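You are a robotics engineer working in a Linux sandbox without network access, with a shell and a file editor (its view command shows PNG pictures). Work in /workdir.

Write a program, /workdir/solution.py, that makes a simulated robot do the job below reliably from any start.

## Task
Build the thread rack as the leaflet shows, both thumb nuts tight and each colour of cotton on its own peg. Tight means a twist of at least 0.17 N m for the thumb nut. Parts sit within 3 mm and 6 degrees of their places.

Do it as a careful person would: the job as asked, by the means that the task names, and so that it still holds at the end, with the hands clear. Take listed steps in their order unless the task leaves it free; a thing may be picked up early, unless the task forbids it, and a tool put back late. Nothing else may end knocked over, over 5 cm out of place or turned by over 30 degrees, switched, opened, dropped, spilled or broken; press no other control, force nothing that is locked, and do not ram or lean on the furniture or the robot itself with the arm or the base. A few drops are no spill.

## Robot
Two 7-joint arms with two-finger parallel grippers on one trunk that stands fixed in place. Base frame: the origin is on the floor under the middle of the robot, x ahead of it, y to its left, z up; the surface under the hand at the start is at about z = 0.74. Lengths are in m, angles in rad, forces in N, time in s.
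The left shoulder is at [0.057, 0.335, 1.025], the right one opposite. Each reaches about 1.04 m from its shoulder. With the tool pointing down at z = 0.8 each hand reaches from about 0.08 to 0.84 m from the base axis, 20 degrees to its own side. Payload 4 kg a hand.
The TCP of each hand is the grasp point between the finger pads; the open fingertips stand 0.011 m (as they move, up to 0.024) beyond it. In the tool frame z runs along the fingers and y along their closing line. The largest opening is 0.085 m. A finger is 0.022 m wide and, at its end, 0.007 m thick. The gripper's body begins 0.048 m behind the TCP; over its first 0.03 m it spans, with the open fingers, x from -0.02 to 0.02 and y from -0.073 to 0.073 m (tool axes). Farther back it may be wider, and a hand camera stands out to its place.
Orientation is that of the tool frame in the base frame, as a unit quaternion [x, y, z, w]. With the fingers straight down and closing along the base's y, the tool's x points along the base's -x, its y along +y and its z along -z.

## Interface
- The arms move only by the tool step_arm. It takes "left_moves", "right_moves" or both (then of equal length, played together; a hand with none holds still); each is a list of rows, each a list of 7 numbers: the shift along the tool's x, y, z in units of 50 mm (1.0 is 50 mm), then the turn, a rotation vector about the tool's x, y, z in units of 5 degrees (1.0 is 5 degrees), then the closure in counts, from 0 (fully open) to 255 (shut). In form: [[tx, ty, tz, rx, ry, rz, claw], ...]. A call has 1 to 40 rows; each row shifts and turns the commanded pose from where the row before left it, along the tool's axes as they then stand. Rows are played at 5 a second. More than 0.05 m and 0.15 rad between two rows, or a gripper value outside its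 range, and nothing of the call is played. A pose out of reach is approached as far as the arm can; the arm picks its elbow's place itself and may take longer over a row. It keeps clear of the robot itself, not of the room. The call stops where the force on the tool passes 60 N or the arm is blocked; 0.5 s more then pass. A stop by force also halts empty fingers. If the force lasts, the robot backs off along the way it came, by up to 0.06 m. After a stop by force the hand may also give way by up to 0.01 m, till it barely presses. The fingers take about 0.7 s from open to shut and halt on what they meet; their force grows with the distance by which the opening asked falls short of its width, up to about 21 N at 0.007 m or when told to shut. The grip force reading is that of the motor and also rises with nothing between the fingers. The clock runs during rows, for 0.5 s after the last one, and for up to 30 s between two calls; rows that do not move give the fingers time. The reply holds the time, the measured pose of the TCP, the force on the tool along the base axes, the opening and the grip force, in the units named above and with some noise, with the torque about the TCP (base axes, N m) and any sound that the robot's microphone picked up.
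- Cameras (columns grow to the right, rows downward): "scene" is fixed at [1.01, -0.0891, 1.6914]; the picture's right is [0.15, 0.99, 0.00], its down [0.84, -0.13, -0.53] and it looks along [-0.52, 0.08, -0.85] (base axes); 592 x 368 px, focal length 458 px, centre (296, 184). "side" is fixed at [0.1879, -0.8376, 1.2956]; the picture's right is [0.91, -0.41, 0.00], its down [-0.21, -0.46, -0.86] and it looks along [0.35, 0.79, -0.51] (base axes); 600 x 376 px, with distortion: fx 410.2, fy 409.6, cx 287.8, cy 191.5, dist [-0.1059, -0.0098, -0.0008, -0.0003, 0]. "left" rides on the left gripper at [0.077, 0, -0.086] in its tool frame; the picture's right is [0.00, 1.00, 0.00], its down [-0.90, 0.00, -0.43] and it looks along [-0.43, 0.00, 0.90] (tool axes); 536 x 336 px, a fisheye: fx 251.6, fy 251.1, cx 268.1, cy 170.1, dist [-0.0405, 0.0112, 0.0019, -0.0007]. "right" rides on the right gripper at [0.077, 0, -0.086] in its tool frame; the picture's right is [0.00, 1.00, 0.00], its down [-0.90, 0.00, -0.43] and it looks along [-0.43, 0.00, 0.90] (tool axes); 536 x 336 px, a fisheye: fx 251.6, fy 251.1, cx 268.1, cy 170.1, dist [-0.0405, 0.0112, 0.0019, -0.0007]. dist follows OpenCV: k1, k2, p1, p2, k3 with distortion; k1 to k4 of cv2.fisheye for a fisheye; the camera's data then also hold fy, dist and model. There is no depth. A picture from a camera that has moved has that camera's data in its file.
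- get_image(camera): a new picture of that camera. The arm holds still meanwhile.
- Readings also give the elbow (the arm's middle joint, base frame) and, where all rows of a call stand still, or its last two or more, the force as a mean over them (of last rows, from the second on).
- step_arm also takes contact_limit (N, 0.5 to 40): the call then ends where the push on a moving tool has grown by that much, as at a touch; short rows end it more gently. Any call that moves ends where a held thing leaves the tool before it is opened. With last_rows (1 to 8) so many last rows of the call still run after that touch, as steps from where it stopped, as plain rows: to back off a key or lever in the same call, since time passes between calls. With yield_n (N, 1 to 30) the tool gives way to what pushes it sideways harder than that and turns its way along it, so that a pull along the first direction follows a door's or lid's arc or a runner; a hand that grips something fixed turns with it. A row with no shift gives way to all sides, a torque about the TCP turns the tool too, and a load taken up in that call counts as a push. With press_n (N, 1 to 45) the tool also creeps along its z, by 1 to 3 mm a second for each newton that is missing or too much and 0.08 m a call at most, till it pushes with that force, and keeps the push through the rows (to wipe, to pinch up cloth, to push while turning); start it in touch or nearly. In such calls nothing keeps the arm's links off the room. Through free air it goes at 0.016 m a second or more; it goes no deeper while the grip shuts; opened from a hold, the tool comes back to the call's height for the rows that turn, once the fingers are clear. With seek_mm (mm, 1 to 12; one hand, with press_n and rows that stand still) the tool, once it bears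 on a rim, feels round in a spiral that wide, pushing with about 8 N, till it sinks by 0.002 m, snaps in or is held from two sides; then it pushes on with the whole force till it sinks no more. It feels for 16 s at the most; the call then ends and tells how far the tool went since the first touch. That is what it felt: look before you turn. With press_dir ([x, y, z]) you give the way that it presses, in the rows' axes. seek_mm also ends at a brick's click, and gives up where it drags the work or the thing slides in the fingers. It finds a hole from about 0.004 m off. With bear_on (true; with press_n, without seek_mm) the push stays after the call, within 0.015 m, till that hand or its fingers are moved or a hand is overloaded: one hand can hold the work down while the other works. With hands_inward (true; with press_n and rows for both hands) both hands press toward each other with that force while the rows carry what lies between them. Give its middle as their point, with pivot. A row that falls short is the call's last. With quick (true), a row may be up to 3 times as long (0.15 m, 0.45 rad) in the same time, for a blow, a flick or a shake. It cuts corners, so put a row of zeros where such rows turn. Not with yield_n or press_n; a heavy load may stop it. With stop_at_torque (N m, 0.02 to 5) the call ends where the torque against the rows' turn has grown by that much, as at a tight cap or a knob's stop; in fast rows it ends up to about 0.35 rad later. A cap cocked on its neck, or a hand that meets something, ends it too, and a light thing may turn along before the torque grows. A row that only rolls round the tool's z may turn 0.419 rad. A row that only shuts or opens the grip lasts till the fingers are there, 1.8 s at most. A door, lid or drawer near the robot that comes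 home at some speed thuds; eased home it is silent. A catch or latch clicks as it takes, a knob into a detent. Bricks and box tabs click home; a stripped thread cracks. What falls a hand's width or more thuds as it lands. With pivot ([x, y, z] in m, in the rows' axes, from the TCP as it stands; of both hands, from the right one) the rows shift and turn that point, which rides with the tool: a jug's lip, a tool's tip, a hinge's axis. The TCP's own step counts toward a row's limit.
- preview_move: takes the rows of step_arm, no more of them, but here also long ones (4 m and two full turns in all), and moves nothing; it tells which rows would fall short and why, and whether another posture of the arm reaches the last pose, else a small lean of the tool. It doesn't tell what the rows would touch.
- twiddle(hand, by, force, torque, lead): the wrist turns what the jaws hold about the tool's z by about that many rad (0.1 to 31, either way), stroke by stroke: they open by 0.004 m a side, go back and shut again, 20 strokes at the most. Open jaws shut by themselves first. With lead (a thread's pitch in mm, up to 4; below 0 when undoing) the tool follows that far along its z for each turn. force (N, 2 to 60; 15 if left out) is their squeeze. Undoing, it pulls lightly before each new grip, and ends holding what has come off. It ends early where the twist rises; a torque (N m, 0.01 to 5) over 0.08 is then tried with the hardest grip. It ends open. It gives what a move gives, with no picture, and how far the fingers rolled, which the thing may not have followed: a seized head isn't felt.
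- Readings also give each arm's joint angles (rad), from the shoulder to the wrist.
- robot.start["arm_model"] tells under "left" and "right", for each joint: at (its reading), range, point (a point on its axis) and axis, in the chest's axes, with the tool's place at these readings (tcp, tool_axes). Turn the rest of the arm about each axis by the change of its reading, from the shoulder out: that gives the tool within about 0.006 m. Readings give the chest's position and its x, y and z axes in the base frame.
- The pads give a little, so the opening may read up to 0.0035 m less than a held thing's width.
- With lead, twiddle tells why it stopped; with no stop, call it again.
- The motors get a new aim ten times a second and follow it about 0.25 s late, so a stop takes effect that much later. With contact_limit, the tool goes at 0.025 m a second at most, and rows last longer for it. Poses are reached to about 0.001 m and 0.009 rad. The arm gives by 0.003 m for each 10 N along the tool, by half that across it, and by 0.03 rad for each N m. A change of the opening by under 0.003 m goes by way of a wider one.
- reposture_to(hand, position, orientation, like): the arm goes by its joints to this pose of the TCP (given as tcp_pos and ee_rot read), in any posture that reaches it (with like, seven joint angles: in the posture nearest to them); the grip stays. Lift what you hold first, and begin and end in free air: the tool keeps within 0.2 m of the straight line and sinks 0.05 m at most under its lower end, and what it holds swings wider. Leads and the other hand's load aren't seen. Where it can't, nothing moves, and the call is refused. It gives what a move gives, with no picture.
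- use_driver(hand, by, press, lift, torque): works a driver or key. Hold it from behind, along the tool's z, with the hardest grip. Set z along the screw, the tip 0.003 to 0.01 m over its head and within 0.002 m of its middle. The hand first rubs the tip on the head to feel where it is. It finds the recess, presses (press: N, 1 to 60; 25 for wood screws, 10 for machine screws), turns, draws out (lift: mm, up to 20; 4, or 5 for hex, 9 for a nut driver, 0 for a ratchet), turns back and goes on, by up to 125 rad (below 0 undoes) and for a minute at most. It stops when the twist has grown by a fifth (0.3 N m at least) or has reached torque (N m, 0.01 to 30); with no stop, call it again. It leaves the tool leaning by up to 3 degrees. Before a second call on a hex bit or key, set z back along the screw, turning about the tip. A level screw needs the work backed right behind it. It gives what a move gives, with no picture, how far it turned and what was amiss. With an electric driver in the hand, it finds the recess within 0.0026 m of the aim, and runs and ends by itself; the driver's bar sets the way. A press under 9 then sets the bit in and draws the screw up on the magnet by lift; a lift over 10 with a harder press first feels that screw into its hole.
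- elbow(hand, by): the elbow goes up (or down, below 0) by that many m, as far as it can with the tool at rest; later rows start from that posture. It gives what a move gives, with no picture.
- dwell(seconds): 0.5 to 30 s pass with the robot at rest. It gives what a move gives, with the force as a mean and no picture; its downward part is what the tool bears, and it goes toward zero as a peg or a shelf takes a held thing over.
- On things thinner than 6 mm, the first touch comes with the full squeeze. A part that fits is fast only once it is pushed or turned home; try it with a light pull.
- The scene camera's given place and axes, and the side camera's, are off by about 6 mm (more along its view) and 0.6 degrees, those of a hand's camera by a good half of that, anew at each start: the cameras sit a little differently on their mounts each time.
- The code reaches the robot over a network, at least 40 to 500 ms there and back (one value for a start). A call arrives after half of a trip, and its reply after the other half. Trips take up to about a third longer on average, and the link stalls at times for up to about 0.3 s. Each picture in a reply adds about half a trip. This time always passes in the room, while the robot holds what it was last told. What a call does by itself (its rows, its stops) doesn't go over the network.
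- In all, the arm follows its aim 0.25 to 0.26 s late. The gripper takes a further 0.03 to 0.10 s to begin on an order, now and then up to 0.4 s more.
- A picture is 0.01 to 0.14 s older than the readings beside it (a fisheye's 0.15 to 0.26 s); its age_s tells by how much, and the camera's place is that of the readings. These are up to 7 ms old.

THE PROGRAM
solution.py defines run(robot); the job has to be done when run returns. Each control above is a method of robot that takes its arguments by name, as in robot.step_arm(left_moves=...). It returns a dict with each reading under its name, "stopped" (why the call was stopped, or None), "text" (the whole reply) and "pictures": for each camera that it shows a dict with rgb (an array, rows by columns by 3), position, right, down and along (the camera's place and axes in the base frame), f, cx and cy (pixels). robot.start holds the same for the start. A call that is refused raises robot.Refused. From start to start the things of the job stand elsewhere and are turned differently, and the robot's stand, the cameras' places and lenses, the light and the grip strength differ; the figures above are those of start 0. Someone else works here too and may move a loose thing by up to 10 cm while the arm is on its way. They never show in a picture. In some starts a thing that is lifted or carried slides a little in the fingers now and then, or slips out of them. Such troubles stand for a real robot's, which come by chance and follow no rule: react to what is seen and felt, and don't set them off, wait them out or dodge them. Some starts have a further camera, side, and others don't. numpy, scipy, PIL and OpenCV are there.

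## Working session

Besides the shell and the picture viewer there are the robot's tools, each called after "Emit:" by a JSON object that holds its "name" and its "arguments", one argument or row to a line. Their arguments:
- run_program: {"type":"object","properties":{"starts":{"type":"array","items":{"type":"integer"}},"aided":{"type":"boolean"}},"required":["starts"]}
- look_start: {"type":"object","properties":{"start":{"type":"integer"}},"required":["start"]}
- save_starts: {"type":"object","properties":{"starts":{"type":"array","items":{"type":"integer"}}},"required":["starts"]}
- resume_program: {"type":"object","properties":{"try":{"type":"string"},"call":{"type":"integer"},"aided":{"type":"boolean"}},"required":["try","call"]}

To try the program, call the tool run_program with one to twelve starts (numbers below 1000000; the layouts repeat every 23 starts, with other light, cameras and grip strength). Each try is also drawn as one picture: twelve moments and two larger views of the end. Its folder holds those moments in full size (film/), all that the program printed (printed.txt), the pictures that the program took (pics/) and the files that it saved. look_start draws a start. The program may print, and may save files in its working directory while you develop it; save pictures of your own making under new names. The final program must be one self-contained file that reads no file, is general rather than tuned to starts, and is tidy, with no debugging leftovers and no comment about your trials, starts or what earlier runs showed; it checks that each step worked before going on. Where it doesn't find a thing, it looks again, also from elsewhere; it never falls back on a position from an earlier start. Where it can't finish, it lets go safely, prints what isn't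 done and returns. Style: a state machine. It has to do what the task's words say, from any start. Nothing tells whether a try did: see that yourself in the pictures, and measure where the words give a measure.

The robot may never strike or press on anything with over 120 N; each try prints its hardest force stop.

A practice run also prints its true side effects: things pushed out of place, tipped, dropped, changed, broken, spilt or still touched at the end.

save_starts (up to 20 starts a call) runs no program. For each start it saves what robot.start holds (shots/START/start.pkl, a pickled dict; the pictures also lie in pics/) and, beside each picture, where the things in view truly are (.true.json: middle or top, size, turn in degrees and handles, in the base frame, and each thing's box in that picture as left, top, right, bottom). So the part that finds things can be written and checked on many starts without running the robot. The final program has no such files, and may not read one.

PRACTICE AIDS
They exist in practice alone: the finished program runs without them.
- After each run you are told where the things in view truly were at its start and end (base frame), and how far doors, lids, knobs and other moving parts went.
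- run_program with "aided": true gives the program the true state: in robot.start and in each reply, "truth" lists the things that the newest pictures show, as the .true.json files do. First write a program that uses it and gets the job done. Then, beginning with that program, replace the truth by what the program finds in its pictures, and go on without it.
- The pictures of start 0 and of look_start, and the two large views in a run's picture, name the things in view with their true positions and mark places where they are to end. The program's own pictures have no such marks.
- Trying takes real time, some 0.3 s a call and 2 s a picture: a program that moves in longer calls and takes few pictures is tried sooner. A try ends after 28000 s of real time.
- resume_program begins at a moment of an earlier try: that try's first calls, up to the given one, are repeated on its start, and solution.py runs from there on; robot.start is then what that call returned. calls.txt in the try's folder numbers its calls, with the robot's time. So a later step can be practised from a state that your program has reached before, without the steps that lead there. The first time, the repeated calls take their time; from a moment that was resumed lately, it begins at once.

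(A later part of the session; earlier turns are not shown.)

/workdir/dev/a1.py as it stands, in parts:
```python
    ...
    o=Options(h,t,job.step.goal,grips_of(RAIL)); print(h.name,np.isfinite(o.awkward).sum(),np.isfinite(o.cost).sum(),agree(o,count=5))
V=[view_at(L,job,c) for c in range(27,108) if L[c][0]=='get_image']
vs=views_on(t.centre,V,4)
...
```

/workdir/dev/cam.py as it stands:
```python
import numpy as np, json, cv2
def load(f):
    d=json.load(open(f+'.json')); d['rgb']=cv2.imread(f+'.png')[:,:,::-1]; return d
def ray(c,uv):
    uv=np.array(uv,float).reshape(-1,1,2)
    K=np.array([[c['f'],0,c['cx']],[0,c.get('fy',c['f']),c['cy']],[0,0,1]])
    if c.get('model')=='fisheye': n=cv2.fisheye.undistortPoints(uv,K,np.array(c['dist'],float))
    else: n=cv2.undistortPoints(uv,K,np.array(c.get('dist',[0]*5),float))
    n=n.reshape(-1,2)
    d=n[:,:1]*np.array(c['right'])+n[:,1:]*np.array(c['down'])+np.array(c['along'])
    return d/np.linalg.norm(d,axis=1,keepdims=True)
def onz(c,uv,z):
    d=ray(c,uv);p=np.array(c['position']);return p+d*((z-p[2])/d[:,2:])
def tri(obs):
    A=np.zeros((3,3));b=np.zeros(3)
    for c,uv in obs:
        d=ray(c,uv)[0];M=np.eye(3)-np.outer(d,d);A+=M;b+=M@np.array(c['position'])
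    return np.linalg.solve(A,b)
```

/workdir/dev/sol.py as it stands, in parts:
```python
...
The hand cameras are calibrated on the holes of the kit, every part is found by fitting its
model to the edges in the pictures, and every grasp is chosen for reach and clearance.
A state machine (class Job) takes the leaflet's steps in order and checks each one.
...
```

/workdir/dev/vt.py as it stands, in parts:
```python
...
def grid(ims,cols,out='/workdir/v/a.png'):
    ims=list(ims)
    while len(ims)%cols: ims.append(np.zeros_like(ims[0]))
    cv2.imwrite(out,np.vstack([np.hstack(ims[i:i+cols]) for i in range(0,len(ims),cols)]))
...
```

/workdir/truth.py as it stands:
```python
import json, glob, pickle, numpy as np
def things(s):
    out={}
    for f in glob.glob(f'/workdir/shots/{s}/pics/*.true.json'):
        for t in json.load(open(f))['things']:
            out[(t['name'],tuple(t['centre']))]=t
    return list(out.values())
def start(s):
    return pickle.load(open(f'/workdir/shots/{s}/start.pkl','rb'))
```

View /workdir/v/a.png

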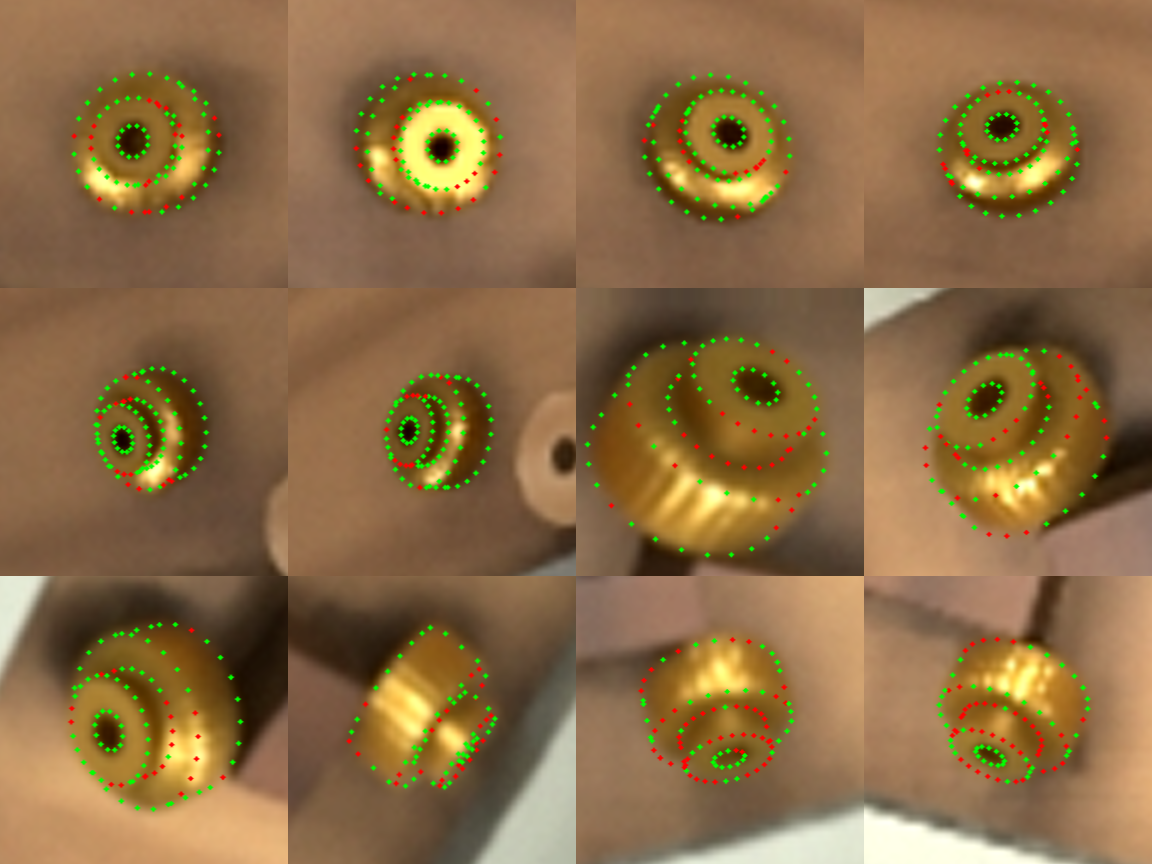

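```bash
cd /workdir && awk '/== plan teal/,/== plan blue/' runs/017_start0/notes.txt | grep -v "confirm base\|refit" | cut -c1-210; echo; awk '/== plan yellow/,/== inspect tie/' runs/017_start0/notes.txt | grep -v "confirm base\|refit\|confirm [a-z]* reel 0.[5-9]" | cut -c1-210
```

```text
 690.8 c335 p136 == plan teal reel cpu 49
 690.8 c335 p136 plan teal reel left 2.16 pitch 0.00 grip [ 0.   0.  38.2] from [465.3 215.9 776. ] stop None
 690.8 c335 p136 == pick teal reel cpu 50
 697.9 c337 p137 confirm teal reel 0.60 101 [-0.4 -0.2 -0.  -0.   0.   0. ]
 701.5 c338 p137 down None [-1.2 -1.   1.5 -0.  -0.   0.2] [ 0.4 -0.6  0.3]
 703.3 c339 p137   homed [ 0.5  0.4 -1.  -0.  -0.  -0.4] [ 0.6 -0.7  0.6]
 705.1 c340 p137 shut 26.70 [-0.3 -0.1 -0. ]
 707.6 c342 p138 hold teal reel firm 0.61 85 [-0.5 -0.   0.  -0.2  0.  -0. ] loose 0.64 [-0.9  0.   0.8 -0.2  1.   0. ]
 707.6 c342 p138 == place teal reel cpu 50
 712.9 c344 p139 hold teal reel firm 0.50 85 [-0.6  0.1 -0.  -0.2  0.  -0. ] loose 0.51 [-0.8  0.1  0.5 -0.3  0.8  0. ]
 715.9 c346 p140 hold teal reel firm 0.54 88 [-0.6  0.1  0.  -0.3  0.  -0. ] loose 0.54 [-0.8  0.2  0.4 -0.6  0.6  0. ]
 721.5 c349 p141 hold teal reel firm 0.57 85 [-0.6  0.   0.  -0.1  0.   0. ] loose 0.58 [-1.  -0.   0.6 -0.   0.6 -0. ]
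 721.5 c349 p141 PECK teal reel 0 [0. 0.] -> [ 1.   0.1 25.1] stop [-0.3 -0.3  1.3]
 727.5 c352 p142 hold teal reel firm 0.58 85 [-0.6  0.   0.  -0.2 -0.   0. ] loose 0.59 [-0.9  0.   0.4 -0.2  0.3  0. ]
 727.5 c352 p142 PECK teal reel 0 [-0.5  0. ] -> [-0.3  0.6 24.4] stop [0.  1.2 0.6]
 733.5 c355 p143 hold teal reel firm 0.58 85 [-0.6 -0.   0.  -0.1 -0.   0. ] loose 0.58 [-0.9 -0.   0.5 -0.1  0.3  0. ]
 733.5 c355 p143 PECK teal reel 0 [-0.2 -0.8] -> [ 0.6 -1.5 25.8] stop [-0.2  0.4  0.2]
 739.3 c358 p144 hold teal reel firm 0.57 90 [-0.6 -0.   0.   0.1  0.   0. ] loose 0.59 [-0.8 -0.1  0.4  0.1  0.3  0. ]
 739.3 c358 p144 PECK teal reel 0 [-0.8 -0.5] -> [ 0.4 -1.4 26. ] stop [-1.   0.4 -0.2]
 744.9 c361 p145 hold teal reel firm 0.57 85 [-0.6  0.1  0.  -0.2 -0.   0. ] loose 0.57 [-0.9  0.   0.5 -0.2  0.2  0. ]
 744.9 c361 p145 PECK teal reel 0 [-0.8 -0.5] -> [-2.   0.6 25.8] stop [0.  0.2 0.7]
 750.8 c364 p146 hold teal reel firm 0.57 90 [-0.6  0.   0.   0.  -0.  -0. ] loose 0.59 [-0.9 -0.1  0.6  0.1  0.4 -0. ]
 750.8 c364 p146 PECK teal reel 0 [-0.8 -0.5] -> [-0.5 -0.7 25.9] stop [0.  0.2 0.7]
 757.1 c367 p147 hold teal reel firm 0.57 85 [-0.6  0.   0.  -0.1 -0.   0. ] loose 0.57 [-0.9  0.   0.5 -0.1  0.2  0. ]
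 757.1 c367 p147 PECK teal reel 0 [0.5 1.2] -> [ 0.7  1.6 20.3] free [ 0.6  0.2 -0.9]
 761.4 c369 p148 hold teal reel firm 0.63 84 [-0.7  0.   0.  -0.2 -0.   0. ] loose 0.63 [-1.1  0.1  0.6 -0.3  0.2  0. ]
 761.4 c369 p148 HOME teal reel [ 1.5  2.  -0.8] [-0.7 -0.3  1. ]
 761.4 c369 p148 == check teal reel cpu 53
 766.1 c372 p149   astray 0.62 [1.5 1.3 0.1]
 766.1 c372 p149 == choose teal reel cpu 53
 766.1 c372 p149 == plan blue reel cpu 53

 927.3 c452 p179 == plan yellow reel cpu 62
 927.3 c452 p179 plan yellow reel left 2.23 pitch 15.00 grip [ 2.5 -0.7 37.8] from [395.4  30.8 760. ] stop None
 927.3 c452 p179 == pick yellow reel cpu 63
 936.1 c455 p180 down None [ 1.6  0.8  0.1  0.2 -0.  -0. ] [-0.3  0.1 -0.7]
 937.7 c456 p180   homed [-0.3 -0.4 -0.4 -0.2  0.  -0.1] [0.4 0.3 0.2]
 939.0 c457 p180 shut 26.80 [ 0.  -0.1 -0.1]
 941.6 c459 p181 hold yellow reel firm 0.43 92 [-0.1  0.1 -0.  -0.1 -0.  -0. ] loose 0.48 [ -4.1   0.1  -3.4  -0.1 -17.6  -0. ]
 941.6 c459 p181 == place yellow reel cpu 63
 941.6 c459 p181 == unload yellow reel cpu 63
 945.2 c461 p182 hold yellow reel firm 0.48 48 [ 0.   0.1  0.  -0.   0.  -0. ] loose 0.47 [-1.7  0.2  2.8 -0.1 -0.3 -0. ]
 949.1 c462 p182 lower stopped in row 11 (left hand): [ 0.4  0.1  3.2  0.1 -0.1  0.2] [ 1.2 -0.7  0.2] [-1. -1.  2.]
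 954.8 c466 p183 confirm yellow reel 0.21 48 [ 2.3 -1.   0.  -0.  -0.  -0. ]
 954.8 c466 p183 == search_near yellow reel cpu 63
 971.0 c478 p189 found reel 1 [(0.59, [433, 17, 760], 0)]
 971.0 c478 p189 == choose yellow reel cpu 64
 971.0 c478 p189 == plan yellow reel cpu 64
 971.0 c478 p189 plan yellow reel left 2.31 pitch 15.00 grip [-1.3  2.3 37.8] from [433.9  17.5 760. ] stop None
 971.0 c478 p189 == pick yellow reel cpu 65
 979.9 c481 p190 down None [-0.7 -0.8 -0.4 -0.1  0.2  0.1] [-0.1  0.6  0.5]
 981.3 c482 p190 shut 26.60 [0.3 0.1 0.2]
 983.8 c484 p191 hold yellow reel firm 0.46 89 [-0.1 -0.1 -0.   0.3 -0.   0.1] loose 0.45 [ 0.5 -0.  -0.6  0.4 -1.4  0.1]
 983.8 c484 p191 == place yellow reel cpu 65
 988.7 c486 p192 hold yellow reel firm 0.50 90 [-0.   0.1 -0.   0.  -0.   0. ] loose 0.50 [-0.5  0.1  0.5 -0.1 -0.2 -0. ]
 991.7 c488 p193 hold yellow reel firm 0.51 85 [-0.  -0.1 -0.   0.5 -0.   0.1] loose 0.51 [-0.5 -0.2  0.7  0.7  0.3  0.2]
 998.1 c491 p194 hold yellow reel firm 0.50 87 [-0.  -0.1 -0.   0.4  0.   0.1] loose 0.51 [ 0.4 -0.1 -0.6  0.5 -0.7  0.1]
 998.1 c491 p194 PECK yellow reel 0 [0. 0.] -> [ 0.6  0.3 24.7] stop [-0.1 -0.2  0.5]
1004.2 c494 p195 hold yellow reel firm 0.49 90 [-0.   0.  -0.   0.1 -0.   0. ] loose 0.50 [-0.3  0.   0.2  0.2 -0.6  0.1]
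1004.2 c494 p195 PECK yellow reel 0 [-0.5 -0.2] -> [-1.6 -0.6 26. ] stop [-0.4 -0.2  0.1]
1010.5 c497 p196 hold yellow reel firm 0.51 89 [-0.  -0.  -0.   0.2 -0.   0.1] loose 0.50 [ 0.1 -0.  -0.3  0.2 -0.8  0.1]
1010.5 c497 p196 PECK yellow reel 0 [ 0.  -0.5] -> [ 0.9  0.7 24.6] stop [0.3 0.  1.4]
1016.5 c500 p197 hold yellow reel firm 0.52 88 [-0.  -0.  -0.   0.2 -0.   0.1] loose 0.51 [ 0.2 -0.  -0.4  0.3 -1.1  0.1]
1016.5 c500 p197 PECK yellow reel 0 [-0.2 -0.5] -> [-0.4 -0.2 25.8] stop [-0.3  0.7 -0.2]
1022.6 c503 p198 hold yellow reel firm 0.50 85 [-0.  -0.1 -0.   0.3 -0.   0.1] loose 0.49 [ 0.2 -0.  -0.5  0.1 -1.4  0.1]
1022.6 c503 p198 PECK yellow reel 0 [ 0.5 -1. ] -> [ 0.1 -1.5 25.9] stop [-0.1  1.   0.9]
1028.9 c506 p199 hold yellow reel firm 0.53 87 [-0.  -0.1 -0.   0.3 -0.   0.1] loose 0.53 [ 0.7 -0.1 -0.9  0.5 -1.1  0.1]
1028.9 c506 p199 PECK yellow reel 0 [-0.8  1. ] -> [ 0.3  1.4 18.6] free [-0.4  0.   0.4]
1033.3 c508 p200 hold yellow reel firm 0.58 90 [-0.   0.1 -0.  -0.  -0.  -0. ] loose 0.58 [-0.2  0.1  0.1 -0.1  0.1 -0. ]
1033.3 c508 p200 HOME yellow reel [ 0.1  0.8 -0.6] [-1.   0.5  2.4]
1033.3 c508 p200 == check yellow reel cpu 68
1038.2 c511 p201   astray 0.60 [0.7 0.8 0.3]
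1038.2 c511 p201 == choose yellow reel cpu 68
1038.2 c511 p201 == plan pink reel cpu 68
1038.2 c511 p201 plan pink reel left 2.60 pitch 15.00 grip [ 1.1 -1.9 39.1] from [725.2 242.1 760. ] stop None
1038.2 c511 p201 == pick pink reel cpu 69
1044.9 c513 p202 confirm pink reel 0.49 92 [-0.4 -0.5 -0.   0.   0.   0. ]
1048.6 c514 p202 down None [-1.2  0.   1.4 -0.1 -0.2 -0.2] [-0.3 -0.4  0.9]
1050.1 c515 p202   homed [ 0.3 -0.4 -1.2  0.2  0.1  0.4] [-0.8 -0.5 -0.3]
1051.5 c516 p202 shut 25.50 [-0.1 -0.   0. ]
1054.1 c518 p203 hold pink reel firm 0.55 74 [-0.9  0.  -0.2 -0.2  0.1 -0. ] loose 0.62 [-1.7 -0.   1.  -0.2  1.6 -0.1]
1054.1 c518 p203 == place pink reel cpu 69
1059.0 c520 p204 hold pink reel firm 0.46 76 [-0.1 -0.1 -0.   0.2  0.   0. ] loose 0.47 [ -8.    0.1  -1.   -0.2 -21.3  -0.2]
1062.4 c522 p205 hold pink reel firm 0.42 74 [-0.  -0.1 -0.   0.2  0.   0.1] loose 0.49 [ -7.9   0.   -1.3   0.  -21.6  -0.1]
1071.7 c525 p206 hold pink reel firm 0.41 51 [ 0.5  0.1  0.1 -0.1 -0.  -0. ] loose 0.49 [ 8.4 -0.1  0.6  0.2 21.7  0. ]
1071.7 c525 p206 PECK pink reel 0 [0. 0.] -> [  7.8 -12.7  26.6] free [ 0.3 -0.2 -0.1]
1080.5 c528 p207 hold pink reel firm 0.42 74 [-0.  -0.   0.   0.1 -0.   0. ] loose 0.48 [ -7.6   0.1  -1.4  -0.2 -21.7  -0.1]
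1080.5 c528 p207 PECK pink reel 0 [0. 0.] -> [-7.  13.8 24.4] stop [ 0.   0.3 -0.9]
1089.8 c531 p208 hold pink reel firm 0.42 51 [ 0.4  0.2  0.1 -0.1 -0.  -0.1] loose 0.48 [-7.   0.1  6.3 -0.  -1.9 -0. ]
1089.8 c531 p208 PECK pink reel 0 [0. 0.] -> [-1.3  2.5 11.2] free [-0.4  0.4 -0.1]
1093.8 c533 p209 hold pink reel firm 0.49 40 [-0.   0.1 -0.  -0.   0.  -0. ] loose 0.49 [ 0.3  0.1 -0.4 -0.2  0.1 -0.1]
1093.8 c533 p209 HOME pink reel [ 0.  -1.5 -0.3] [-0.2 -3.2  2.8]
1093.8 c533 p209 == check pink reel cpu 73
1099.4 c536 p210   astray 0.17 [ 2.3  3.  -1.8]
1111.6 c542 p213   astray 0.11 [-2.3  5.6  1.9]
1111.6 c542 p213 == search_near pink reel cpu 74
1127.0 c554 p219 found reel 1 []
1127.0 c554 p219 == search_all pink reel cpu 76
1216.4 c612 p247 confirm tie bar 0.66 532 [ 0.4  0.1  0.   0.   0.  -0. ]
1216.4 c612 p247 confirm thumb nut 0.44 161 [-0.5 -0.2  0.  -0.  -0.   0. ]
1216.4 c612 p247 confirm thumb nut 0.34 71 [-0.1  0.6 -0.  -0.  -0.  -3.9]
1216.4 c612 p247 found reel 1 [(0.51, [730, -222, 752], 89)]
1216.4 c612 p247 == choose pink reel cpu 88
1216.4 c612 p247 == plan pink reel cpu 88
1216.4 c612 p247 plan pink reel right 5.56 pitch 45.00 grip [ 0.  13.6 41.6] from [ 730.5 -222.7  753. ] stop None
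1216.4 c612 p247 == pick pink reel cpu 89
1234.0 c615 p248 down None [-0.9  1.3 -1.4  0.1 -0.2 -0.1] [-1.  -0.3 -0.5]
1235.7 c616 p248   homed [ 0.4  0.   0.7 -0.2  0.3  0.4] [-0.6 -0.7 -0.4]
1237.1 c617 p248 shut 26.70 [0.1 0.  0.2]
1239.7 c619 p249 hold pink reel firm 0.46 94 [ 0.1  0.5  0.2 -0.1 -0.1  0. ] loose 0.59 [-1.4  0.3  3.  -0.2  1.7  0.1]
1239.7 c619 p249 == place pink reel cpu 89
1245.7 c621 p250 hold pink reel firm 0.53 90 [ 0.  -0.2  0.   0.   0.   0. ] loose 0.55 [-0.3 -0.2  0.9  0.2  1.5 -0.1]
1248.7 c623 p251 hold pink reel firm 0.50 89 [ 0.  -0.3  0.   0.1  0.  -0. ] loose 0.53 [-0.5 -0.2  1.3  0.1  2.   0. ]
1254.2 c626 p252 hold pink reel firm 0.48 89 [ 0.  -0.3  0.   0.1  0.  -0. ] loose 0.50 [-0.2 -0.3  0.3  0.2 -0.  -0. ]
1254.2 c626 p252 PECK pink reel 0 [0. 0.] -> [ 1.1 -0.5 26.3] stop [-0.1  0.2  0.5]
1259.5 c629 p253 hold pink reel firm 0.49 89 [ 0.  -0.3  0.   0.1  0.   0. ] loose 0.52 [-0.5 -0.4  1.2  0.2  1.5 -0. ]
1259.5 c629 p253 PECK pink reel 0 [-0.2  0.2] -> [-0.7  0.4 26.3] stop [ 0.1 -0.5  0.8]
1265.2 c632 p254 hold pink reel firm 0.50 89 [ 0.  -0.3  0.   0.1  0.  -0. ] loose 0.52 [-0.1 -0.3  0.2  0.2 -0.1 -0. ]
1265.2 c632 p254 PECK pink reel 0 [-0.2 -0.5] -> [-0.1 -1.5 26.5] stop [1.3 0.9 0.7]
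1271.5 c635 p255 hold pink reel firm 0.49 90 [ 0.  -0.3  0.   0.1  0.  -0.1] loose 0.56 [ 0.4 -0.2 -1.4  0.4 -2.7 -0.3]
1271.5 c635 p255 PECK pink reel 0 [0.5 0.8] -> [ 0.4  0.6 22.7] free [2.1 0.6 0.2]
1276.0 c637 p256 hold pink reel firm 0.45 93 [-0. -0. -0.  0. -0. -0.] loose 0.49 [-1.2 -0.   3.  -0.3  4.2  0.5]
1276.0 c637 p256 HOME pink reel [1.  1.6 0.1] [-0.1  0.3  2.8]
1276.0 c637 p256 == check pink reel cpu 91
1281.2 c640 p257   astray 0.59 [ 0.8  1.5 -0.3]
1281.2 c640 p257 == choose pink reel cpu 92
1281.2 c640 p257 == inspect tie bar cpu 92
```

```bash
cd /workdir && python3 - <<'E'
import re,glob
for d in sorted(glob.glob('runs/017_*')):
    print(d)
    for l in open(d+'/notes.txt'):
        m=re.search(r'hold (.*) firm ([\d.]+) (\d+) (\[.*?\]) loose ([\d.]+) (\[.*?\])',l)
        if m and float(m[5])>float(m[2])+0.045: print('  ',re.sub(' +',' ',l.strip())[:150])
E
awk '/== plan left thumb/,/== finish/' runs/017_start0/notes.txt | grep -v "confirm base\|refit left side" | sed 's/  */ /g'| cut -c1-180 | head -40; ls runs/017_start0 | head -20
```

```text
runs/017_start0
   522.8 c256 p105 hold grey reel firm 0.45 68 [-0.6 0.3 -0.4 -0.4 -0. -0.2] loose 0.52 [-2.3 -0.3 0.9 0.7 -1.4 0.4]
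   527.3 c258 p106 hold grey reel firm 0.44 64 [ 0.4 0.3 0.3 -0.2 -0. -0.1] loose 0.63 [ 3.3 0.5 -2.4 -0.6 1.7 -0.3]
   540.8 c265 p109 hold grey reel firm 0.61 68 [-0. 0.1 -0. -0.1 -0. -0.1] loose 0.72 [-0.9 -0. -1.1 0.1 -4.3 0.1]
   594.6 c288 p118 hold brown reel firm 0.27 85 [-0.2 0. -0. -0. -0. -0.1] loose 0.34 [-3.7 0.1 3.5 -0.1 -4. 0.2]
   601.8 c292 p120 hold brown reel firm 0.30 92 [ 0. -0.1 -0. 0. -0. -0.1] loose 0.48 [-18.1 -1. 12.2 0.7 -26.7 0. ]
   605.8 c294 p121 hold brown reel firm 0.33 87 [ 0.2 0. 0. -0.1 -0. 0.1] loose 0.57 [ 16. 0.7 -16.7 -0.4 -0. -0.2]
   626.2 c304 p124 hold black reel firm 0.54 93 [-0.1 0.1 -0. -0.1 -0. -0. ] loose 0.63 [-1.4 0.1 1.3 -0.1 -1. -0. ]
   858.4 c418 p166 hold red reel firm 0.17 81 [-0.1 0.6 -0. -0.2 0. 0. ] loose 0.59 [-2. 0.5 16.3 -1.4 2.6 -0.1]
   863.8 c420 p167 hold red reel firm 0.49 86 [ 0.3 -0.3 -0. 0.4 0. -0. ] loose 0.57 [ 1.8 -0.1 -2.4 0.1 0.4 -0. ]
   922.5 c449 p178 hold orange reel firm 0.51 84 [-0.7 0. 0. -0.1 -0.1 0. ] loose 0.56 [-0.9 0.1 0.2 -0.2 -1.2 -0. ]
   941.6 c459 p181 hold yellow reel firm 0.43 92 [-0.1 0.1 -0. -0.1 -0. -0. ] loose 0.48 [ -4.1 0.1 -3.4 -0.1 -17.6 -0. ]
   1054.1 c518 p203 hold pink reel firm 0.55 74 [-0.9 0. -0.2 -0.2 0.1 -0. ] loose 0.62 [-1.7 -0. 1. -0.2 1.6 -0.1]
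   1062.4 c522 p205 hold pink reel firm 0.42 74 [-0. -0.1 -0. 0.2 0. 0.1] loose 0.49 [ -7.9 0. -1.3 0. -21.6 -0.1]
   1071.7 c525 p206 hold pink reel firm 0.41 51 [ 0.5 0.1 0.1 -0.1 -0. -0. ] loose 0.49 [ 8.4 -0.1 0.6 0.2 21.7 0. ]
   1080.5 c528 p207 hold pink reel firm 0.42 74 [-0. -0. 0. 0.1 -0. 0. ] loose 0.48 [ -7.6 0.1 -1.4 -0.2 -21.7 -0.1]
   1089.8 c531 p208 hold pink reel firm 0.42 51 [ 0.4 0.2 0.1 -0.1 -0. -0.1] loose 0.48 [-7. 0.1 6.3 -0. -1.9 -0. ]
   1239.7 c619 p249 hold pink reel firm 0.46 94 [ 0.1 0.5 0.2 -0.1 -0.1 0. ] loose 0.59 [-1.4 0.3 3. -0.2 1.7 0.1]
   1271.5 c635 p255 hold pink reel firm 0.49 90 [ 0. -0.3 0. 0.1 0. -0.1] loose 0.56 [ 0.4 -0.2 -1.4 0.4 -2.7 -0.3]
   1334.9 c662 p266 hold tie bar firm 0.65 80 [-1.1 -0.1 -0. -0. -0.1 -0.2] loose 0.71 [ 1.1 -0.1 -0.8 -0.1 -0.6 -0.2]
   1373.7 c682 p273 hold thumb nut firm 0.18 24 [-0.6 0.5 -0.2 -0. -0. -0. ] loose 0.52 [ -3.9 -0.1 5.6 0. -16. -0. ]
   1378.1 c684 p274 hold thumb nut firm 0.44 22 [-0. -0.1 -0. -0. -0. -0. ] loose 0.53 [-10.5 -0. 10.7 0. -1.4 0. ]
   1541.2 c775 p316 hold thumb nut firm 0.43 24 [-1.8 0.1 -0. -0. -0. -0. ] loose 0.48 [ -0.7 0.1 -2.1 -0.1 -29.7 -0. ]
runs/017_start1
   200.2 c113 p52 hold side firm 0.42 65 [-0. 0.1 -0. -0.1 0. 0.3] loose 0.59 [-12.6 0.3 7.2 0.2 0.2 0.2]
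   203.9 c115 p53 hold side firm 0.59 85 [ 0.1 -0. 0.1 -0.2 0. -0.1] loose 0.66 [-0.3 -0. 0.9 -0.1 -0.9 -0.1]
   240.9 c133 p58 hold side firm 0.52 95 [ 0.9 0.3 -0.2 -0.2 -0. -0.1] loose 0.57 [ 2. 0.1 1.6 -0.5 -2.7 -0.2]
   246.4 c136 p59 hold side firm 0.59 91 [ 2. -0. -0.5 -0.1 0. -0.1] loose 0.66 [ 0.8 -0. 2.4 -0. 1.9 -0. ]
   281.1 c153 p64 hold side firm 0.35 68 [ 0.9 0.1 1.5 -0.2 0. 0.7] loose 0.54 [-11.9 0.4 8.8 0.3 -0.6 0.7]
   288.1 c155 p65 hold side firm 0.50 95 [-0.3 -0.1 -0.6 -0.1 -0. -0.1] loose 0.60 [-2.8 0.1 2.4 0.1 0.5 -0.1]
   404.5 c226 p91 hold rail firm 0.62 62 [ 1.1 0.2 0.6 -0.2 0. 0.3] loose 0.70 [-1.2 0.1 2.5 -0.1 2.7 0.4]
   435.6 c247 p99 hold rail firm 0.61 83 [-0.6 0. -0.6 -0.2 0. 0.2] loose 0.79 [-3.9 0.3 2.7 -0.1 2.5 -0. ]
   544.6 c322 p127 hold black reel firm 0.48 69 [-0.4 0.3 -0.2 0. -0. 0. ] loose 0.64 [ 0.2 0.2 -2.8 0.1 -4.2 0.1]
   585.5 c348 p137 hold green reel firm 0.53 92 [-0.6 0.4 0.2 -0. 0. 0. ] loose 0.60 [ 0.4 0.4 -1. -0.2 2.5 0. ]
   647.8 c387 p151 hold blue reel firm 0.53 60 [ 0.1 0.1 0. 0.1 -0. 0.1] loose 0.60 [ 0.7 0.3 -1.3 -0.1 -1.2 -0. ]
   711.7 c422 p164 hold red reel firm 0.56 81 [2.9 0.2 0.8 0.1 0. 0. ] loose 0.61 [2.8 0.2 1.2 0.1 0.3 0. ]
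   741.7 c441 p171 hold orange reel firm 0.41 71 [-2.4 -0.1 -0.7 -0. 0. -0. ] loose 0.57 [-1. 0.3 -3.2 -0.3 0.9 -0. ]
   819.0 c490 p189 hold pink reel firm 0.50 77 [-0.3 0. -0.1 0.5 0. 0.1] loose 0.55 [-0.7 -0.1 0.8 0.9 0.8 0.3]
   907.0 c549 p214 hold thumb nut firm 0.44 24 [-0.1 0.3 -0. -0. -0. 0. ] loose 0.57 [ 0.7 0.4 -1.8 -0.2 -28.1 0.1]
   910.5 c551 p215 hold thumb nut firm 0.38 23 [-0.1 -0. -0. 0. -0. 0. ] loose 0.56 [-11.5 -0.3 11.5 0.2 -3.4 0. ]
   1045.9 c644 p257 hold thumb nut firm 0.40 24 [-0.5 0.3 -0. 0. 0. -0. ] loose 0.49 [-0.9 0.3 0.2 -0.1 -5.3 0. ]
   1049.4 c646 p258 hold thumb nut firm 0.29 24 [ 0.2 -0. 0. 0. 0. 0. ] loose 0.38 [ 1.5 0. -1.4 0. 10.6 0. ]
   1051.8 c648 p259 hold thumb nut firm 0.34 24 [ 0.1 0. -0. -0. -0. 0. ] loose 0.41 [-1. 0. 1.2 -0. -5.2 0. ]
runs/017_start3
runs/017_start7
   615.6 c308 p128 hold black reel firm 0.57 89 [-1.1 0.4 0.6 0. -0. -0.1] loose 0.68 [-1.9 0.3 2. -0.3 3.6 0.1]
   629.5 c315 p131 hold black reel firm 0.30 93 [ 0. 0.3 -0. -0.2 0. 0.1] loose 0.38 [-3.6 0.6 4.2 -0.6 -1. 0.2]
   664.4 c333 p138 hold green reel firm 0.17 74 [ 0.8 -0.4 -0.2 -0. 0. 0. ] loose 0.31 [-0.9 0.1 -5.3 0.2 5. -0.1]
   667.3 c335 p139 hold green reel firm 0.06 72 [-0.8 -0.3 0.2 0.1 0. -0. ] loose 0.17 [ 0.3 0.3 -4.1 -0.3 7.8 0. ]
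   670.2 c337 p140 hold green reel firm 0.20 77 [-0.5 0.1 0.1 0. 0. -0. ] loose 0.29 [ 7.3 0.3 6.3 0.1 14.9 -0.1]
   702.3 c352 p146 hold teal reel firm 0.54 80 [-0.1 0.4 0. 0. 0. 0. ] loose 0.60 [-1.2 0.4 1.7 0.2 1.4 -0. ]
   719.9 c361 p150 hold teal reel firm 0.33 80 [ 0.1 -0. -0. -0. -0. 0. ] loose 0.38 [-2.3 -0.3 1.6 0.4 -2.8 -0. ]
   757.1 c379 p157 hold blue reel firm 0.17 86 [-0.4 0.4 0.1 -0. 0. 0. ] loose 0.23 [ 8.3 0. -9.2 -0.1 10.6 0.1]
   760.5 c381 p158 hold blue reel firm 0.08 92 [-0.1 -0.2 0. 0.1 0. -0.1] loose 0.25 [ 1.8 0.3 7.5 0.4 22.7 -0.3]
   826.7 c413 p170 hold red reel firm 0.54 79 [ 0.4 0.5 0. -0.2 -0. -0. ] loose 0.61 [-0.9 0.5 1.8 -0.1 1.1 -0. ]
   1044.8 c515 p210 hold thumb nut firm 0.41 24 [-1. 0.4 -0. -0.1 -0. 0. ] loose 0.52 [ 0.7 0.4 -3. -0.2 -28.4 0.1]
   1052.8 c519 p212 hold thumb nut firm 0.40 22 [-0.1 0.1 0. 0. -0. 0. ] loose 0.45 [-2. 0.1 3.2 -0. 24. 0. ]
   1095.1 c540 p219 hold thumb nut firm 0.46 23 [ 0.2 0.1 -0. 0. -0. 0. ] loose 0.53 [ 0.7 0. -0.9 -0. -1.8 -0. ]
1358.8 c675 p271 == plan left thumb nut cpu 98
1358.8 c675 p271 plan left thumb nut left 4.02 pitch 18.73 grip [-0.5 0. 26.1] from [480.5 388.3 760.5] stop None
1358.8 c675 p271 == pick left thumb nut cpu 99
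1364.3 c677 p272 confirm thumb nut 0.32 37 [ 1.5 2.5 -0. 0. -0. -2.9]
1368.0 c678 p272 down None [-0.9 -2.4 0.6 0. 0. -0.1] [-0.7 -0.3 -0.5]
1369.8 c679 p272 homed [-0.5 0.7 0.3 0. 0. -0.1] [ 0.1 -0.9 -0.1]
1371.1 c680 p272 shut 23.90 [-0.4 -0. 0.6]
1373.7 c682 p273 hold thumb nut firm 0.18 24 [-0.6 0.5 -0.2 -0. -0. -0. ] loose 0.52 [ -3.9 -0.1 5.6 0. -16. -0. ]
1373.7 c682 p273 == place left thumb nut cpu 99
1378.1 c684 p274 hold thumb nut firm 0.44 22 [-0. -0.1 -0. -0. -0. -0. ] loose 0.53 [-10.5 -0. 10.7 0. -1.4 0. ]
1380.8 c686 p275 hold thumb nut firm 0.51 22 [ 0.1 -0. 0. 0. 0. 0. ] loose 0.53 [-0.1 0. 0.2 -0. 0.1 -0. ]
1387.2 c689 p276 hold thumb nut firm 0.50 22 [-0. 0.1 -0. -0. -0. -0. ] loose 0.54 [-1.3 0.2 1.8 -0.1 0.1 -0.1]
1387.2 c689 p276 PECK left thumb nut 0 [0. 0.] -> [-0.7 0.9 6.4] free [0.7 0. 1. ]
1387.2 c689 p276 == check left thumb nut cpu 100
1392.0 c692 p277 refit left thumb nut 0.23 29 [ 0.7 -1.1 1.3 0.4 0. -0. ] off [ 0.7 -1.1 7.3]
1392.0 c692 p277 astray 0.28 [ 1.2 -1. 10.1]
1403.8 c698 p280 refit left thumb nut 0.14 121 [ 1.3 -0.9 3.6 0.7 0.4 -0. ] off [ 1.3 -0.9 9.6]
1403.8 c698 p280 astray 0.15 [ 1.5 -1.1 10.3]
1403.8 c698 p280 == search_near left thumb nut cpu 101
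1422.4 c710 p286 confirm thumb nut 0.42 124 [ 0.1 -0.4 0. -0. -0. -0. ]
1422.4 c710 p286 found thumb nut 1 []
1422.4 c710 p286 == search_all left thumb nut cpu 104
1511.6 c767 p314 confirm thumb nut 0.44 146 [ 0.2 0.1 0. -0. -0. 0. ]
1511.6 c767 p314 found thumb nut 1 []
1511.6 c767 p314 == choose left thumb nut cpu 113
1511.6 c767 p314 == plan left thumb nut cpu 113
1511.6 c767 p314 plan left thumb nut left 4.54 pitch 0.01 grip [ 0. -0. 28.7] from [631.3 105.6 748. ] stop None
1511.6 c767 p314 == pick left thumb nut cpu 113
1532.2 c770 p315 confirm thumb nut 0.47 42 [-0.3 0. 0. -0. 0. -0. ]
1535.7 c771 p315 down None [-1. 1. 0.9 0.1 0.2 -0.2] [ 0.5 -2.5 1.4]
1537.3 c772 p315 homed [ 0.2 -0.4 1.1 0.1 0.1 0.4] [-1.1 -3.1 1. ]
1538.6 c773 p315 shut 24.30 [ 0.3 -0.8 0.4]
1541.2 c775 p316 hold thumb nut firm 0.43 24 [-1.8 0.1 -0. -0. -0. -0. ] loose 0.48 [ -0.7 0.1 -2.1 -0.1 -29.7 -0. ]
1541.2 c775 p316 == place left thumb nut cpu 114
1541.2 c775 p316 == unload left thumb nut cpu 114
1541.2 c775 p316 == unload left thumb nut cpu 115
1541.2 c775 p316 == unload left thumb nut cpu 117
1541.2 c775 p316 == unload left thumb nut cpu 119
1541.2 c775 p316 == unload left thumb nut cpu 120
1541.2 c775 p316 == unload left thumb nut cpu 122
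calls.txt
film
film.png
log.pkl
notes.txt
pics
printed.txt
solution.py
states.pkl
```

```bash
cd /workdir/dev && cat > a4.py <<'E'
from vt import *; from logs import *
def crop(L,c,label):
    n,kw,r,_=L[c]; assert n=='get_image',(c,n); p=r['pictures'][kw['camera']]
    im=np.clip(p['rgb'][130:330,168:368,::-1]*1.4,0,255).astype(np.uint8); im=cv2.resize(im,None,fx=1.25,fy=1.25,interpolation=cv2.INTER_CUBIC)
    cv2.putText(im,label,(2,14),0,.5,(0,255,255)); return im
ims=[]
L=log('017_start0')
for c in (254,256,258,265, 286,288,292,294,418,420,459,518,522,682,775): 
    if L[c][0]=='get_image': ims.append(crop(L,c,'s0 %d'%c))
L=log('017_start7')
for c in (331,333,335,337,377,379,381,515,519,540): 
    if L[c][0]=='get_image': ims.append(crop(L,c,'s7 %d'%c))
grid(ims,5)
E
python3 a4.py; cd ..; awk '/== plan green/,/== plan teal/' runs/017_start7/notes.txt | grep -v "confirm base\|refit" | sed 's/  */ /g'| cut -c1-180
```

```text
 634.5 c318 p132 == plan green reel cpu 37
 634.5 c318 p132 plan green reel right 2.32 pitch 15.00 grip [ 1.3 -2.3 37.8] from [ 268. -251.6 776. ] stop None
 634.5 c318 p132 == pick green reel cpu 38
 639.5 c320 p133 confirm green reel 0.59 104 [-0.4 -0.6 -0. -0. -0. 0. ]
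 643.1 c321 p133 down None [-0.2 0.4 -0.5 0.1 0.1 0. ] [-0.4 -0.3 -0.2]
 644.5 c322 p133 shut 25.60 [-0.2 -0.1 -0.2]
 647.1 c324 p134 hold green reel firm 0.67 78 [-0.2 0.4 0.1 0. -0. -0. ] loose 0.68 [-0.1 0.5 -0.2 0.1 -0.4 -0.1]
 647.1 c324 p134 == place green reel cpu 38
 650.4 c326 p135 hold green reel firm 0.69 78 [-0.2 0.4 0.1 -0.1 -0. 0. ] loose 0.71 [-0. 0.5 -0.3 -0.1 -0.3 -0. ]
 653.5 c328 p136 hold green reel firm 0.62 77 [-0.2 0.4 0. -0. -0. -0. ] loose 0.63 [ 0.1 0.5 -0.4 -0.1 -0.2 -0. ]
 659.8 c331 p137 hold green reel firm 0.36 77 [-0.2 0.4 0.1 0. -0. -0. ] loose 0.38 [-7. -0.2 6.4 1. -2.8 -0.4]
 659.8 c331 p137 PECK green reel 0 [0. 0.] -> [-0.4 -0.2 19.8] free [-0.1 -0.4 0.7]
 664.4 c333 p138 hold green reel firm 0.17 74 [ 0.8 -0.4 -0.2 -0. 0. 0. ] loose 0.31 [-0.9 0.1 -5.3 0.2 5. -0.1]
 664.4 c333 p138 HOME green reel [-1. 2.1 5. ] [-0.5 0.1 1.6]
 667.3 c335 p139 hold green reel firm 0.06 72 [-0.8 -0.3 0.2 0.1 0. -0. ] loose 0.17 [ 0.3 0.3 -4.1 -0.3 7.8 0. ]
 667.3 c335 p139 HOME green reel [-0.4 5.8 8.9] [-0.2 -0.5 1.4]
 670.2 c337 p140 hold green reel firm 0.20 77 [-0.5 0.1 0.1 0. 0. -0. ] loose 0.29 [ 7.3 0.3 6.3 0.1 14.9 -0.1]
 670.2 c337 p140 HOME green reel [ 0.2 15.1 1.1] [-2.4 -0.9 0. ]
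 670.2 c337 p140 == check green reel cpu 41
 675.2 c340 p141 astray 0.43 [-0.3 0.9 0.4]
 689.4 c346 p144 astray 0.65 [0.3 0.3 0.3]
 689.4 c346 p144 == choose green reel cpu 41
 689.4 c346 p144 == plan teal reel cpu 41
```

View /workdir/v/a.png

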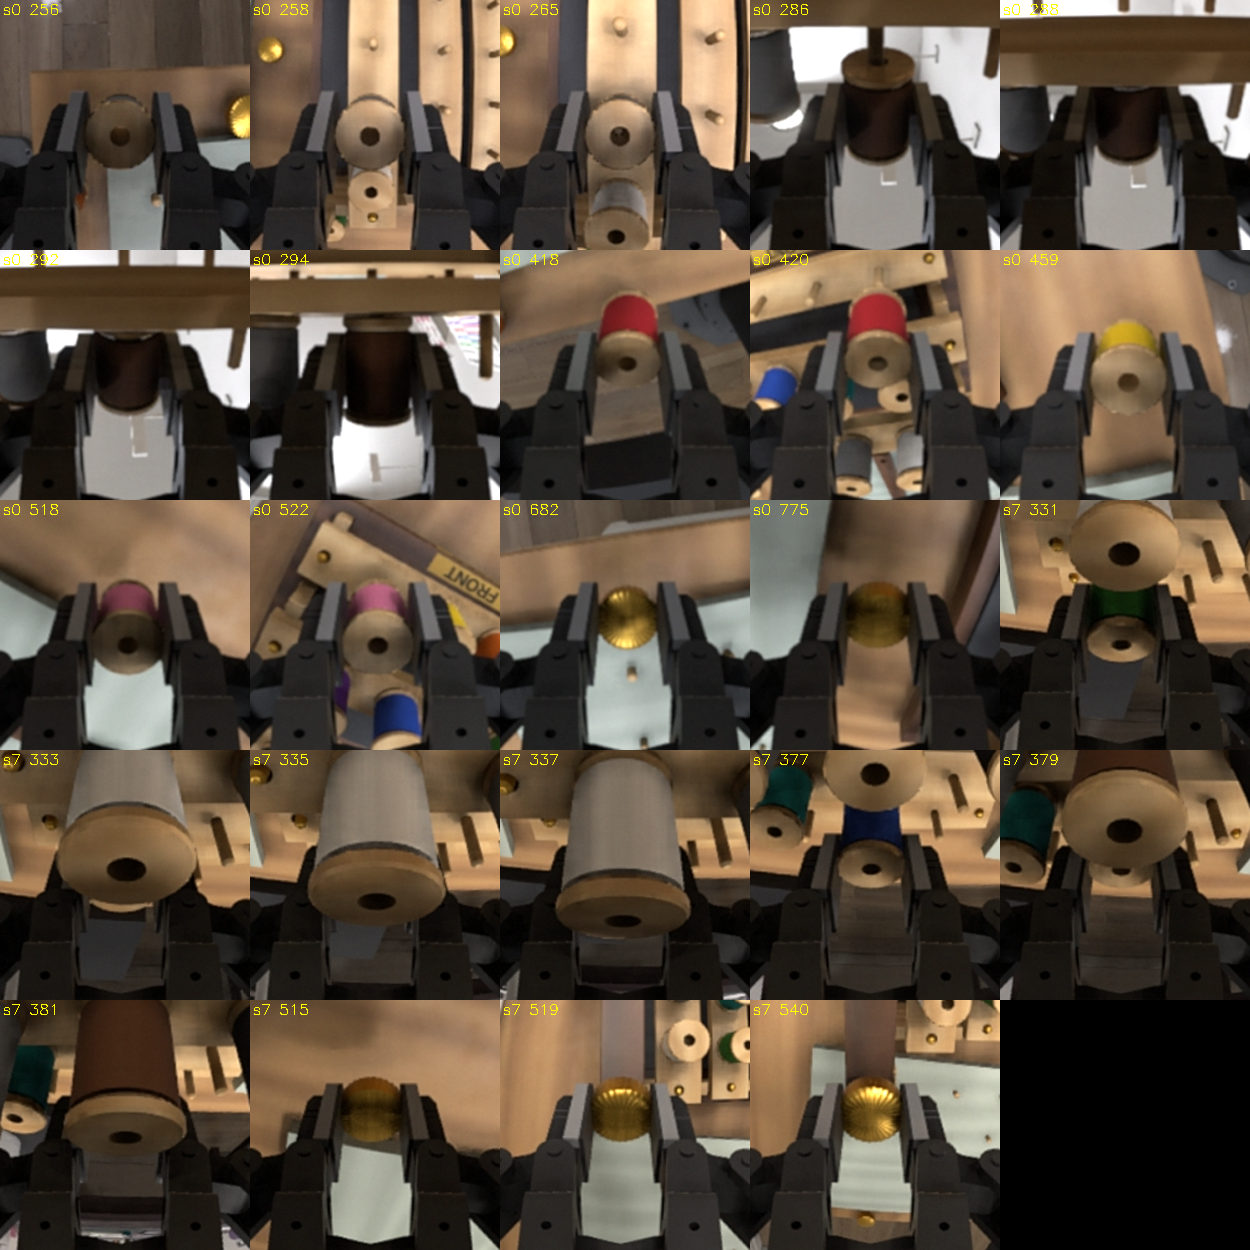

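```bash
cd /workdir && awk '/== start_screwing/,/== plan right thumb/' runs/017_start1/notes.txt | grep -v "confirm base\|refit left side\|== screw" | sed 's/  */ /g'| cut -c1-170 | awk 'NR<8 || /turned|tighten|refit/' | cut -c1-140 | tail -75
```

```text
1323.9 c827 p273 tighten 0.18 0.15 0.18
1327.9 c832 p273 tighten 0.21 -0.02 0.22
1331.9 c837 p273 tighten 0.24 0.09 0.24
1335.8 c842 p273 tighten 0.27 0.09 0.27
1339.9 c847 p273 tighten 0.30 0.01 0.30
1343.8 c852 p273 tighten 0.33 0.06 0.33
1347.8 c857 p273 tighten 0.36 0.13 0.36
1351.7 c862 p273 tighten 0.39 0.16 0.39
1355.6 c867 p273 tighten 0.42 0.19 0.42
1359.6 c872 p273 tighten 0.45 0.21 0.45
1362.1 c875 p274 refit left thumb nut 0.54 42 [-0.2 0.3 -0.3 0.2 -0.7 0. ] off [1.7 1.1 2.3]
1365.9 c877 p274 turned stopped in row 5 (left hand): the torque 24.80 [ 0.3 -0.2 0.5] [3. 2. 0.] 256.61
1368.5 c880 p275 refit left thumb nut 0.52 42 [-0. -0. 0.3 -0.3 0.8 0. ] off [1.7 1. 2.5]
1368.5 c880 p275 == tighten left thumb nut cpu 93
1376.7 c890 p275 tighten 0.03 0.17 0.03
1380.7 c895 p275 tighten 0.06 0.20 0.06
1384.7 c900 p275 tighten 0.09 0.20 0.09
1389.5 c905 p275 tighten 0.12 0.12 0.12
1393.4 c910 p275 tighten 0.15 0.15 0.15
1397.4 c915 p275 tighten 0.18 0.13 0.18
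1401.4 c920 p275 tighten 0.21 0.14 0.21
1405.3 c925 p275 tighten 0.24 0.09 0.24
1409.2 c930 p275 tighten 0.27 0.11 0.27
1413.1 c935 p275 tighten 0.30 0.08 0.30
1417.1 c940 p275 tighten 0.33 0.06 0.33
1421.0 c945 p275 tighten 0.36 0.03 0.36
1425.7 c950 p275 tighten 0.39 -0.00 0.39
1429.6 c955 p275 tighten 0.42 0.13 0.42
1433.5 c960 p275 tighten 0.45 0.16 0.45
1436.1 c963 p276 refit left thumb nut 0.58 42 [-0.1 0.1 -0.6 -0.1 0.2 -0. ] off [1.6 1.2 1.9]
1439.7 c965 p276 turned stopped in row 6 (left hand): the torque 24.40 [ 0.7 -0.2 0.1] [-1. 4. 5.] 255.34
1442.2 c968 p277 refit left thumb nut 0.56 42 [-0.1 -0. 0.6 0.1 0.4 -0. ] off [1.5 1.2 2.6]
1442.2 c968 p277 == tighten left thumb nut cpu 93
1450.7 c978 p277 tighten 0.03 0.20 0.03
1454.6 c983 p277 tighten 0.06 0.18 0.06
1458.6 c988 p277 tighten 0.09 0.16 0.09
1462.5 c993 p277 tighten 0.12 0.18 0.12
1466.4 c998 p277 tighten 0.15 0.15 0.15
1470.3 c1003 p277 tighten 0.18 0.17 0.18
1475.0 c1008 p277 tighten 0.21 0.16 0.21
1479.0 c1013 p277 tighten 0.24 0.14 0.24
1482.9 c1018 p277 tighten 0.27 0.17 0.27
1486.8 c1023 p277 tighten 0.30 0.13 0.30
1491.5 c1028 p277 tighten 0.33 0.08 0.34
1495.5 c1033 p277 tighten 0.36 0.10 0.36
1499.4 c1038 p277 tighten 0.39 0.07 0.40
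1503.3 c1043 p277 tighten 0.42 0.01 0.42
1507.2 c1048 p277 tighten 0.45 0.09 0.45
1509.8 c1051 p278 refit left thumb nut 0.58 42 [ 0.1 0.2 -0.6 0.1 0. 0. ] off [1.6 1.4 2. ]
1511.9 c1053 p278 turned stopped in row 2 (left hand): the torque 24.50 [-1.2 1.5 0.1] [ 0. -4. 1.] 281.77
1513.9 c1056 p279 refit left thumb nut 0.55 42 [ 0.1 -0.8 0.5 0.1 0.1 -0. ] off [1.7 0.6 2.5]
1513.9 c1056 p279 == tighten left thumb nut cpu 94
1522.3 c1066 p279 tighten 0.03 0.19 0.03
1526.2 c1071 p279 tighten 0.06 0.20 0.06
1530.2 c1076 p279 tighten 0.09 0.21 0.09
1534.9 c1081 p279 tighten 0.12 0.16 0.12
1538.8 c1086 p279 tighten 0.15 0.14 0.15
1542.7 c1091 p279 tighten 0.18 0.20 0.18
1546.7 c1096 p279 tighten 0.21 0.16 0.22
1550.6 c1101 p279 tighten 0.24 0.16 0.25
1555.3 c1106 p279 tighten 0.27 0.16 0.27
1559.2 c1111 p279 tighten 0.30 0.14 0.31
1563.1 c1116 p279 tighten 0.33 0.07 0.33
1567.1 c1121 p279 tighten 0.36 0.12 0.36
1571.0 c1126 p279 tighten 0.39 0.10 0.39
1575.0 c1131 p279 tighten 0.42 0.08 0.42
1579.2 c1136 p279 tighten 0.45 0.02 0.45
1581.9 c1139 p280 refit left thumb nut 0.59 42 [ 0.2 -0. -0.1 0. -0.3 -0. ] off [1.9 0.6 2.4]
1585.2 c1141 p280 turned stopped in row 6 (left hand): the torque 24.30 [0. 1.7 0. ] [ 0. -1. 0.] 248.83
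1588.0 c1144 p281 refit left thumb nut 0.60 42 [-0.6 -0.1 0.2 0. -0. 0. ] off [1.3 0.5 2.6]
1588.0 c1144 p281 == tighten left thumb nut cpu 94
1596.2 c1154 p281 tighten 0.03 0.17 0.03
1600.1 c1159 p281 tighten 0.06 0.21 0.05
1604.1 c1164 p281 tighten 0.09 0.25 0.09
1608.0 c1169 p281 tighten 0.12 0.27 0.12
```

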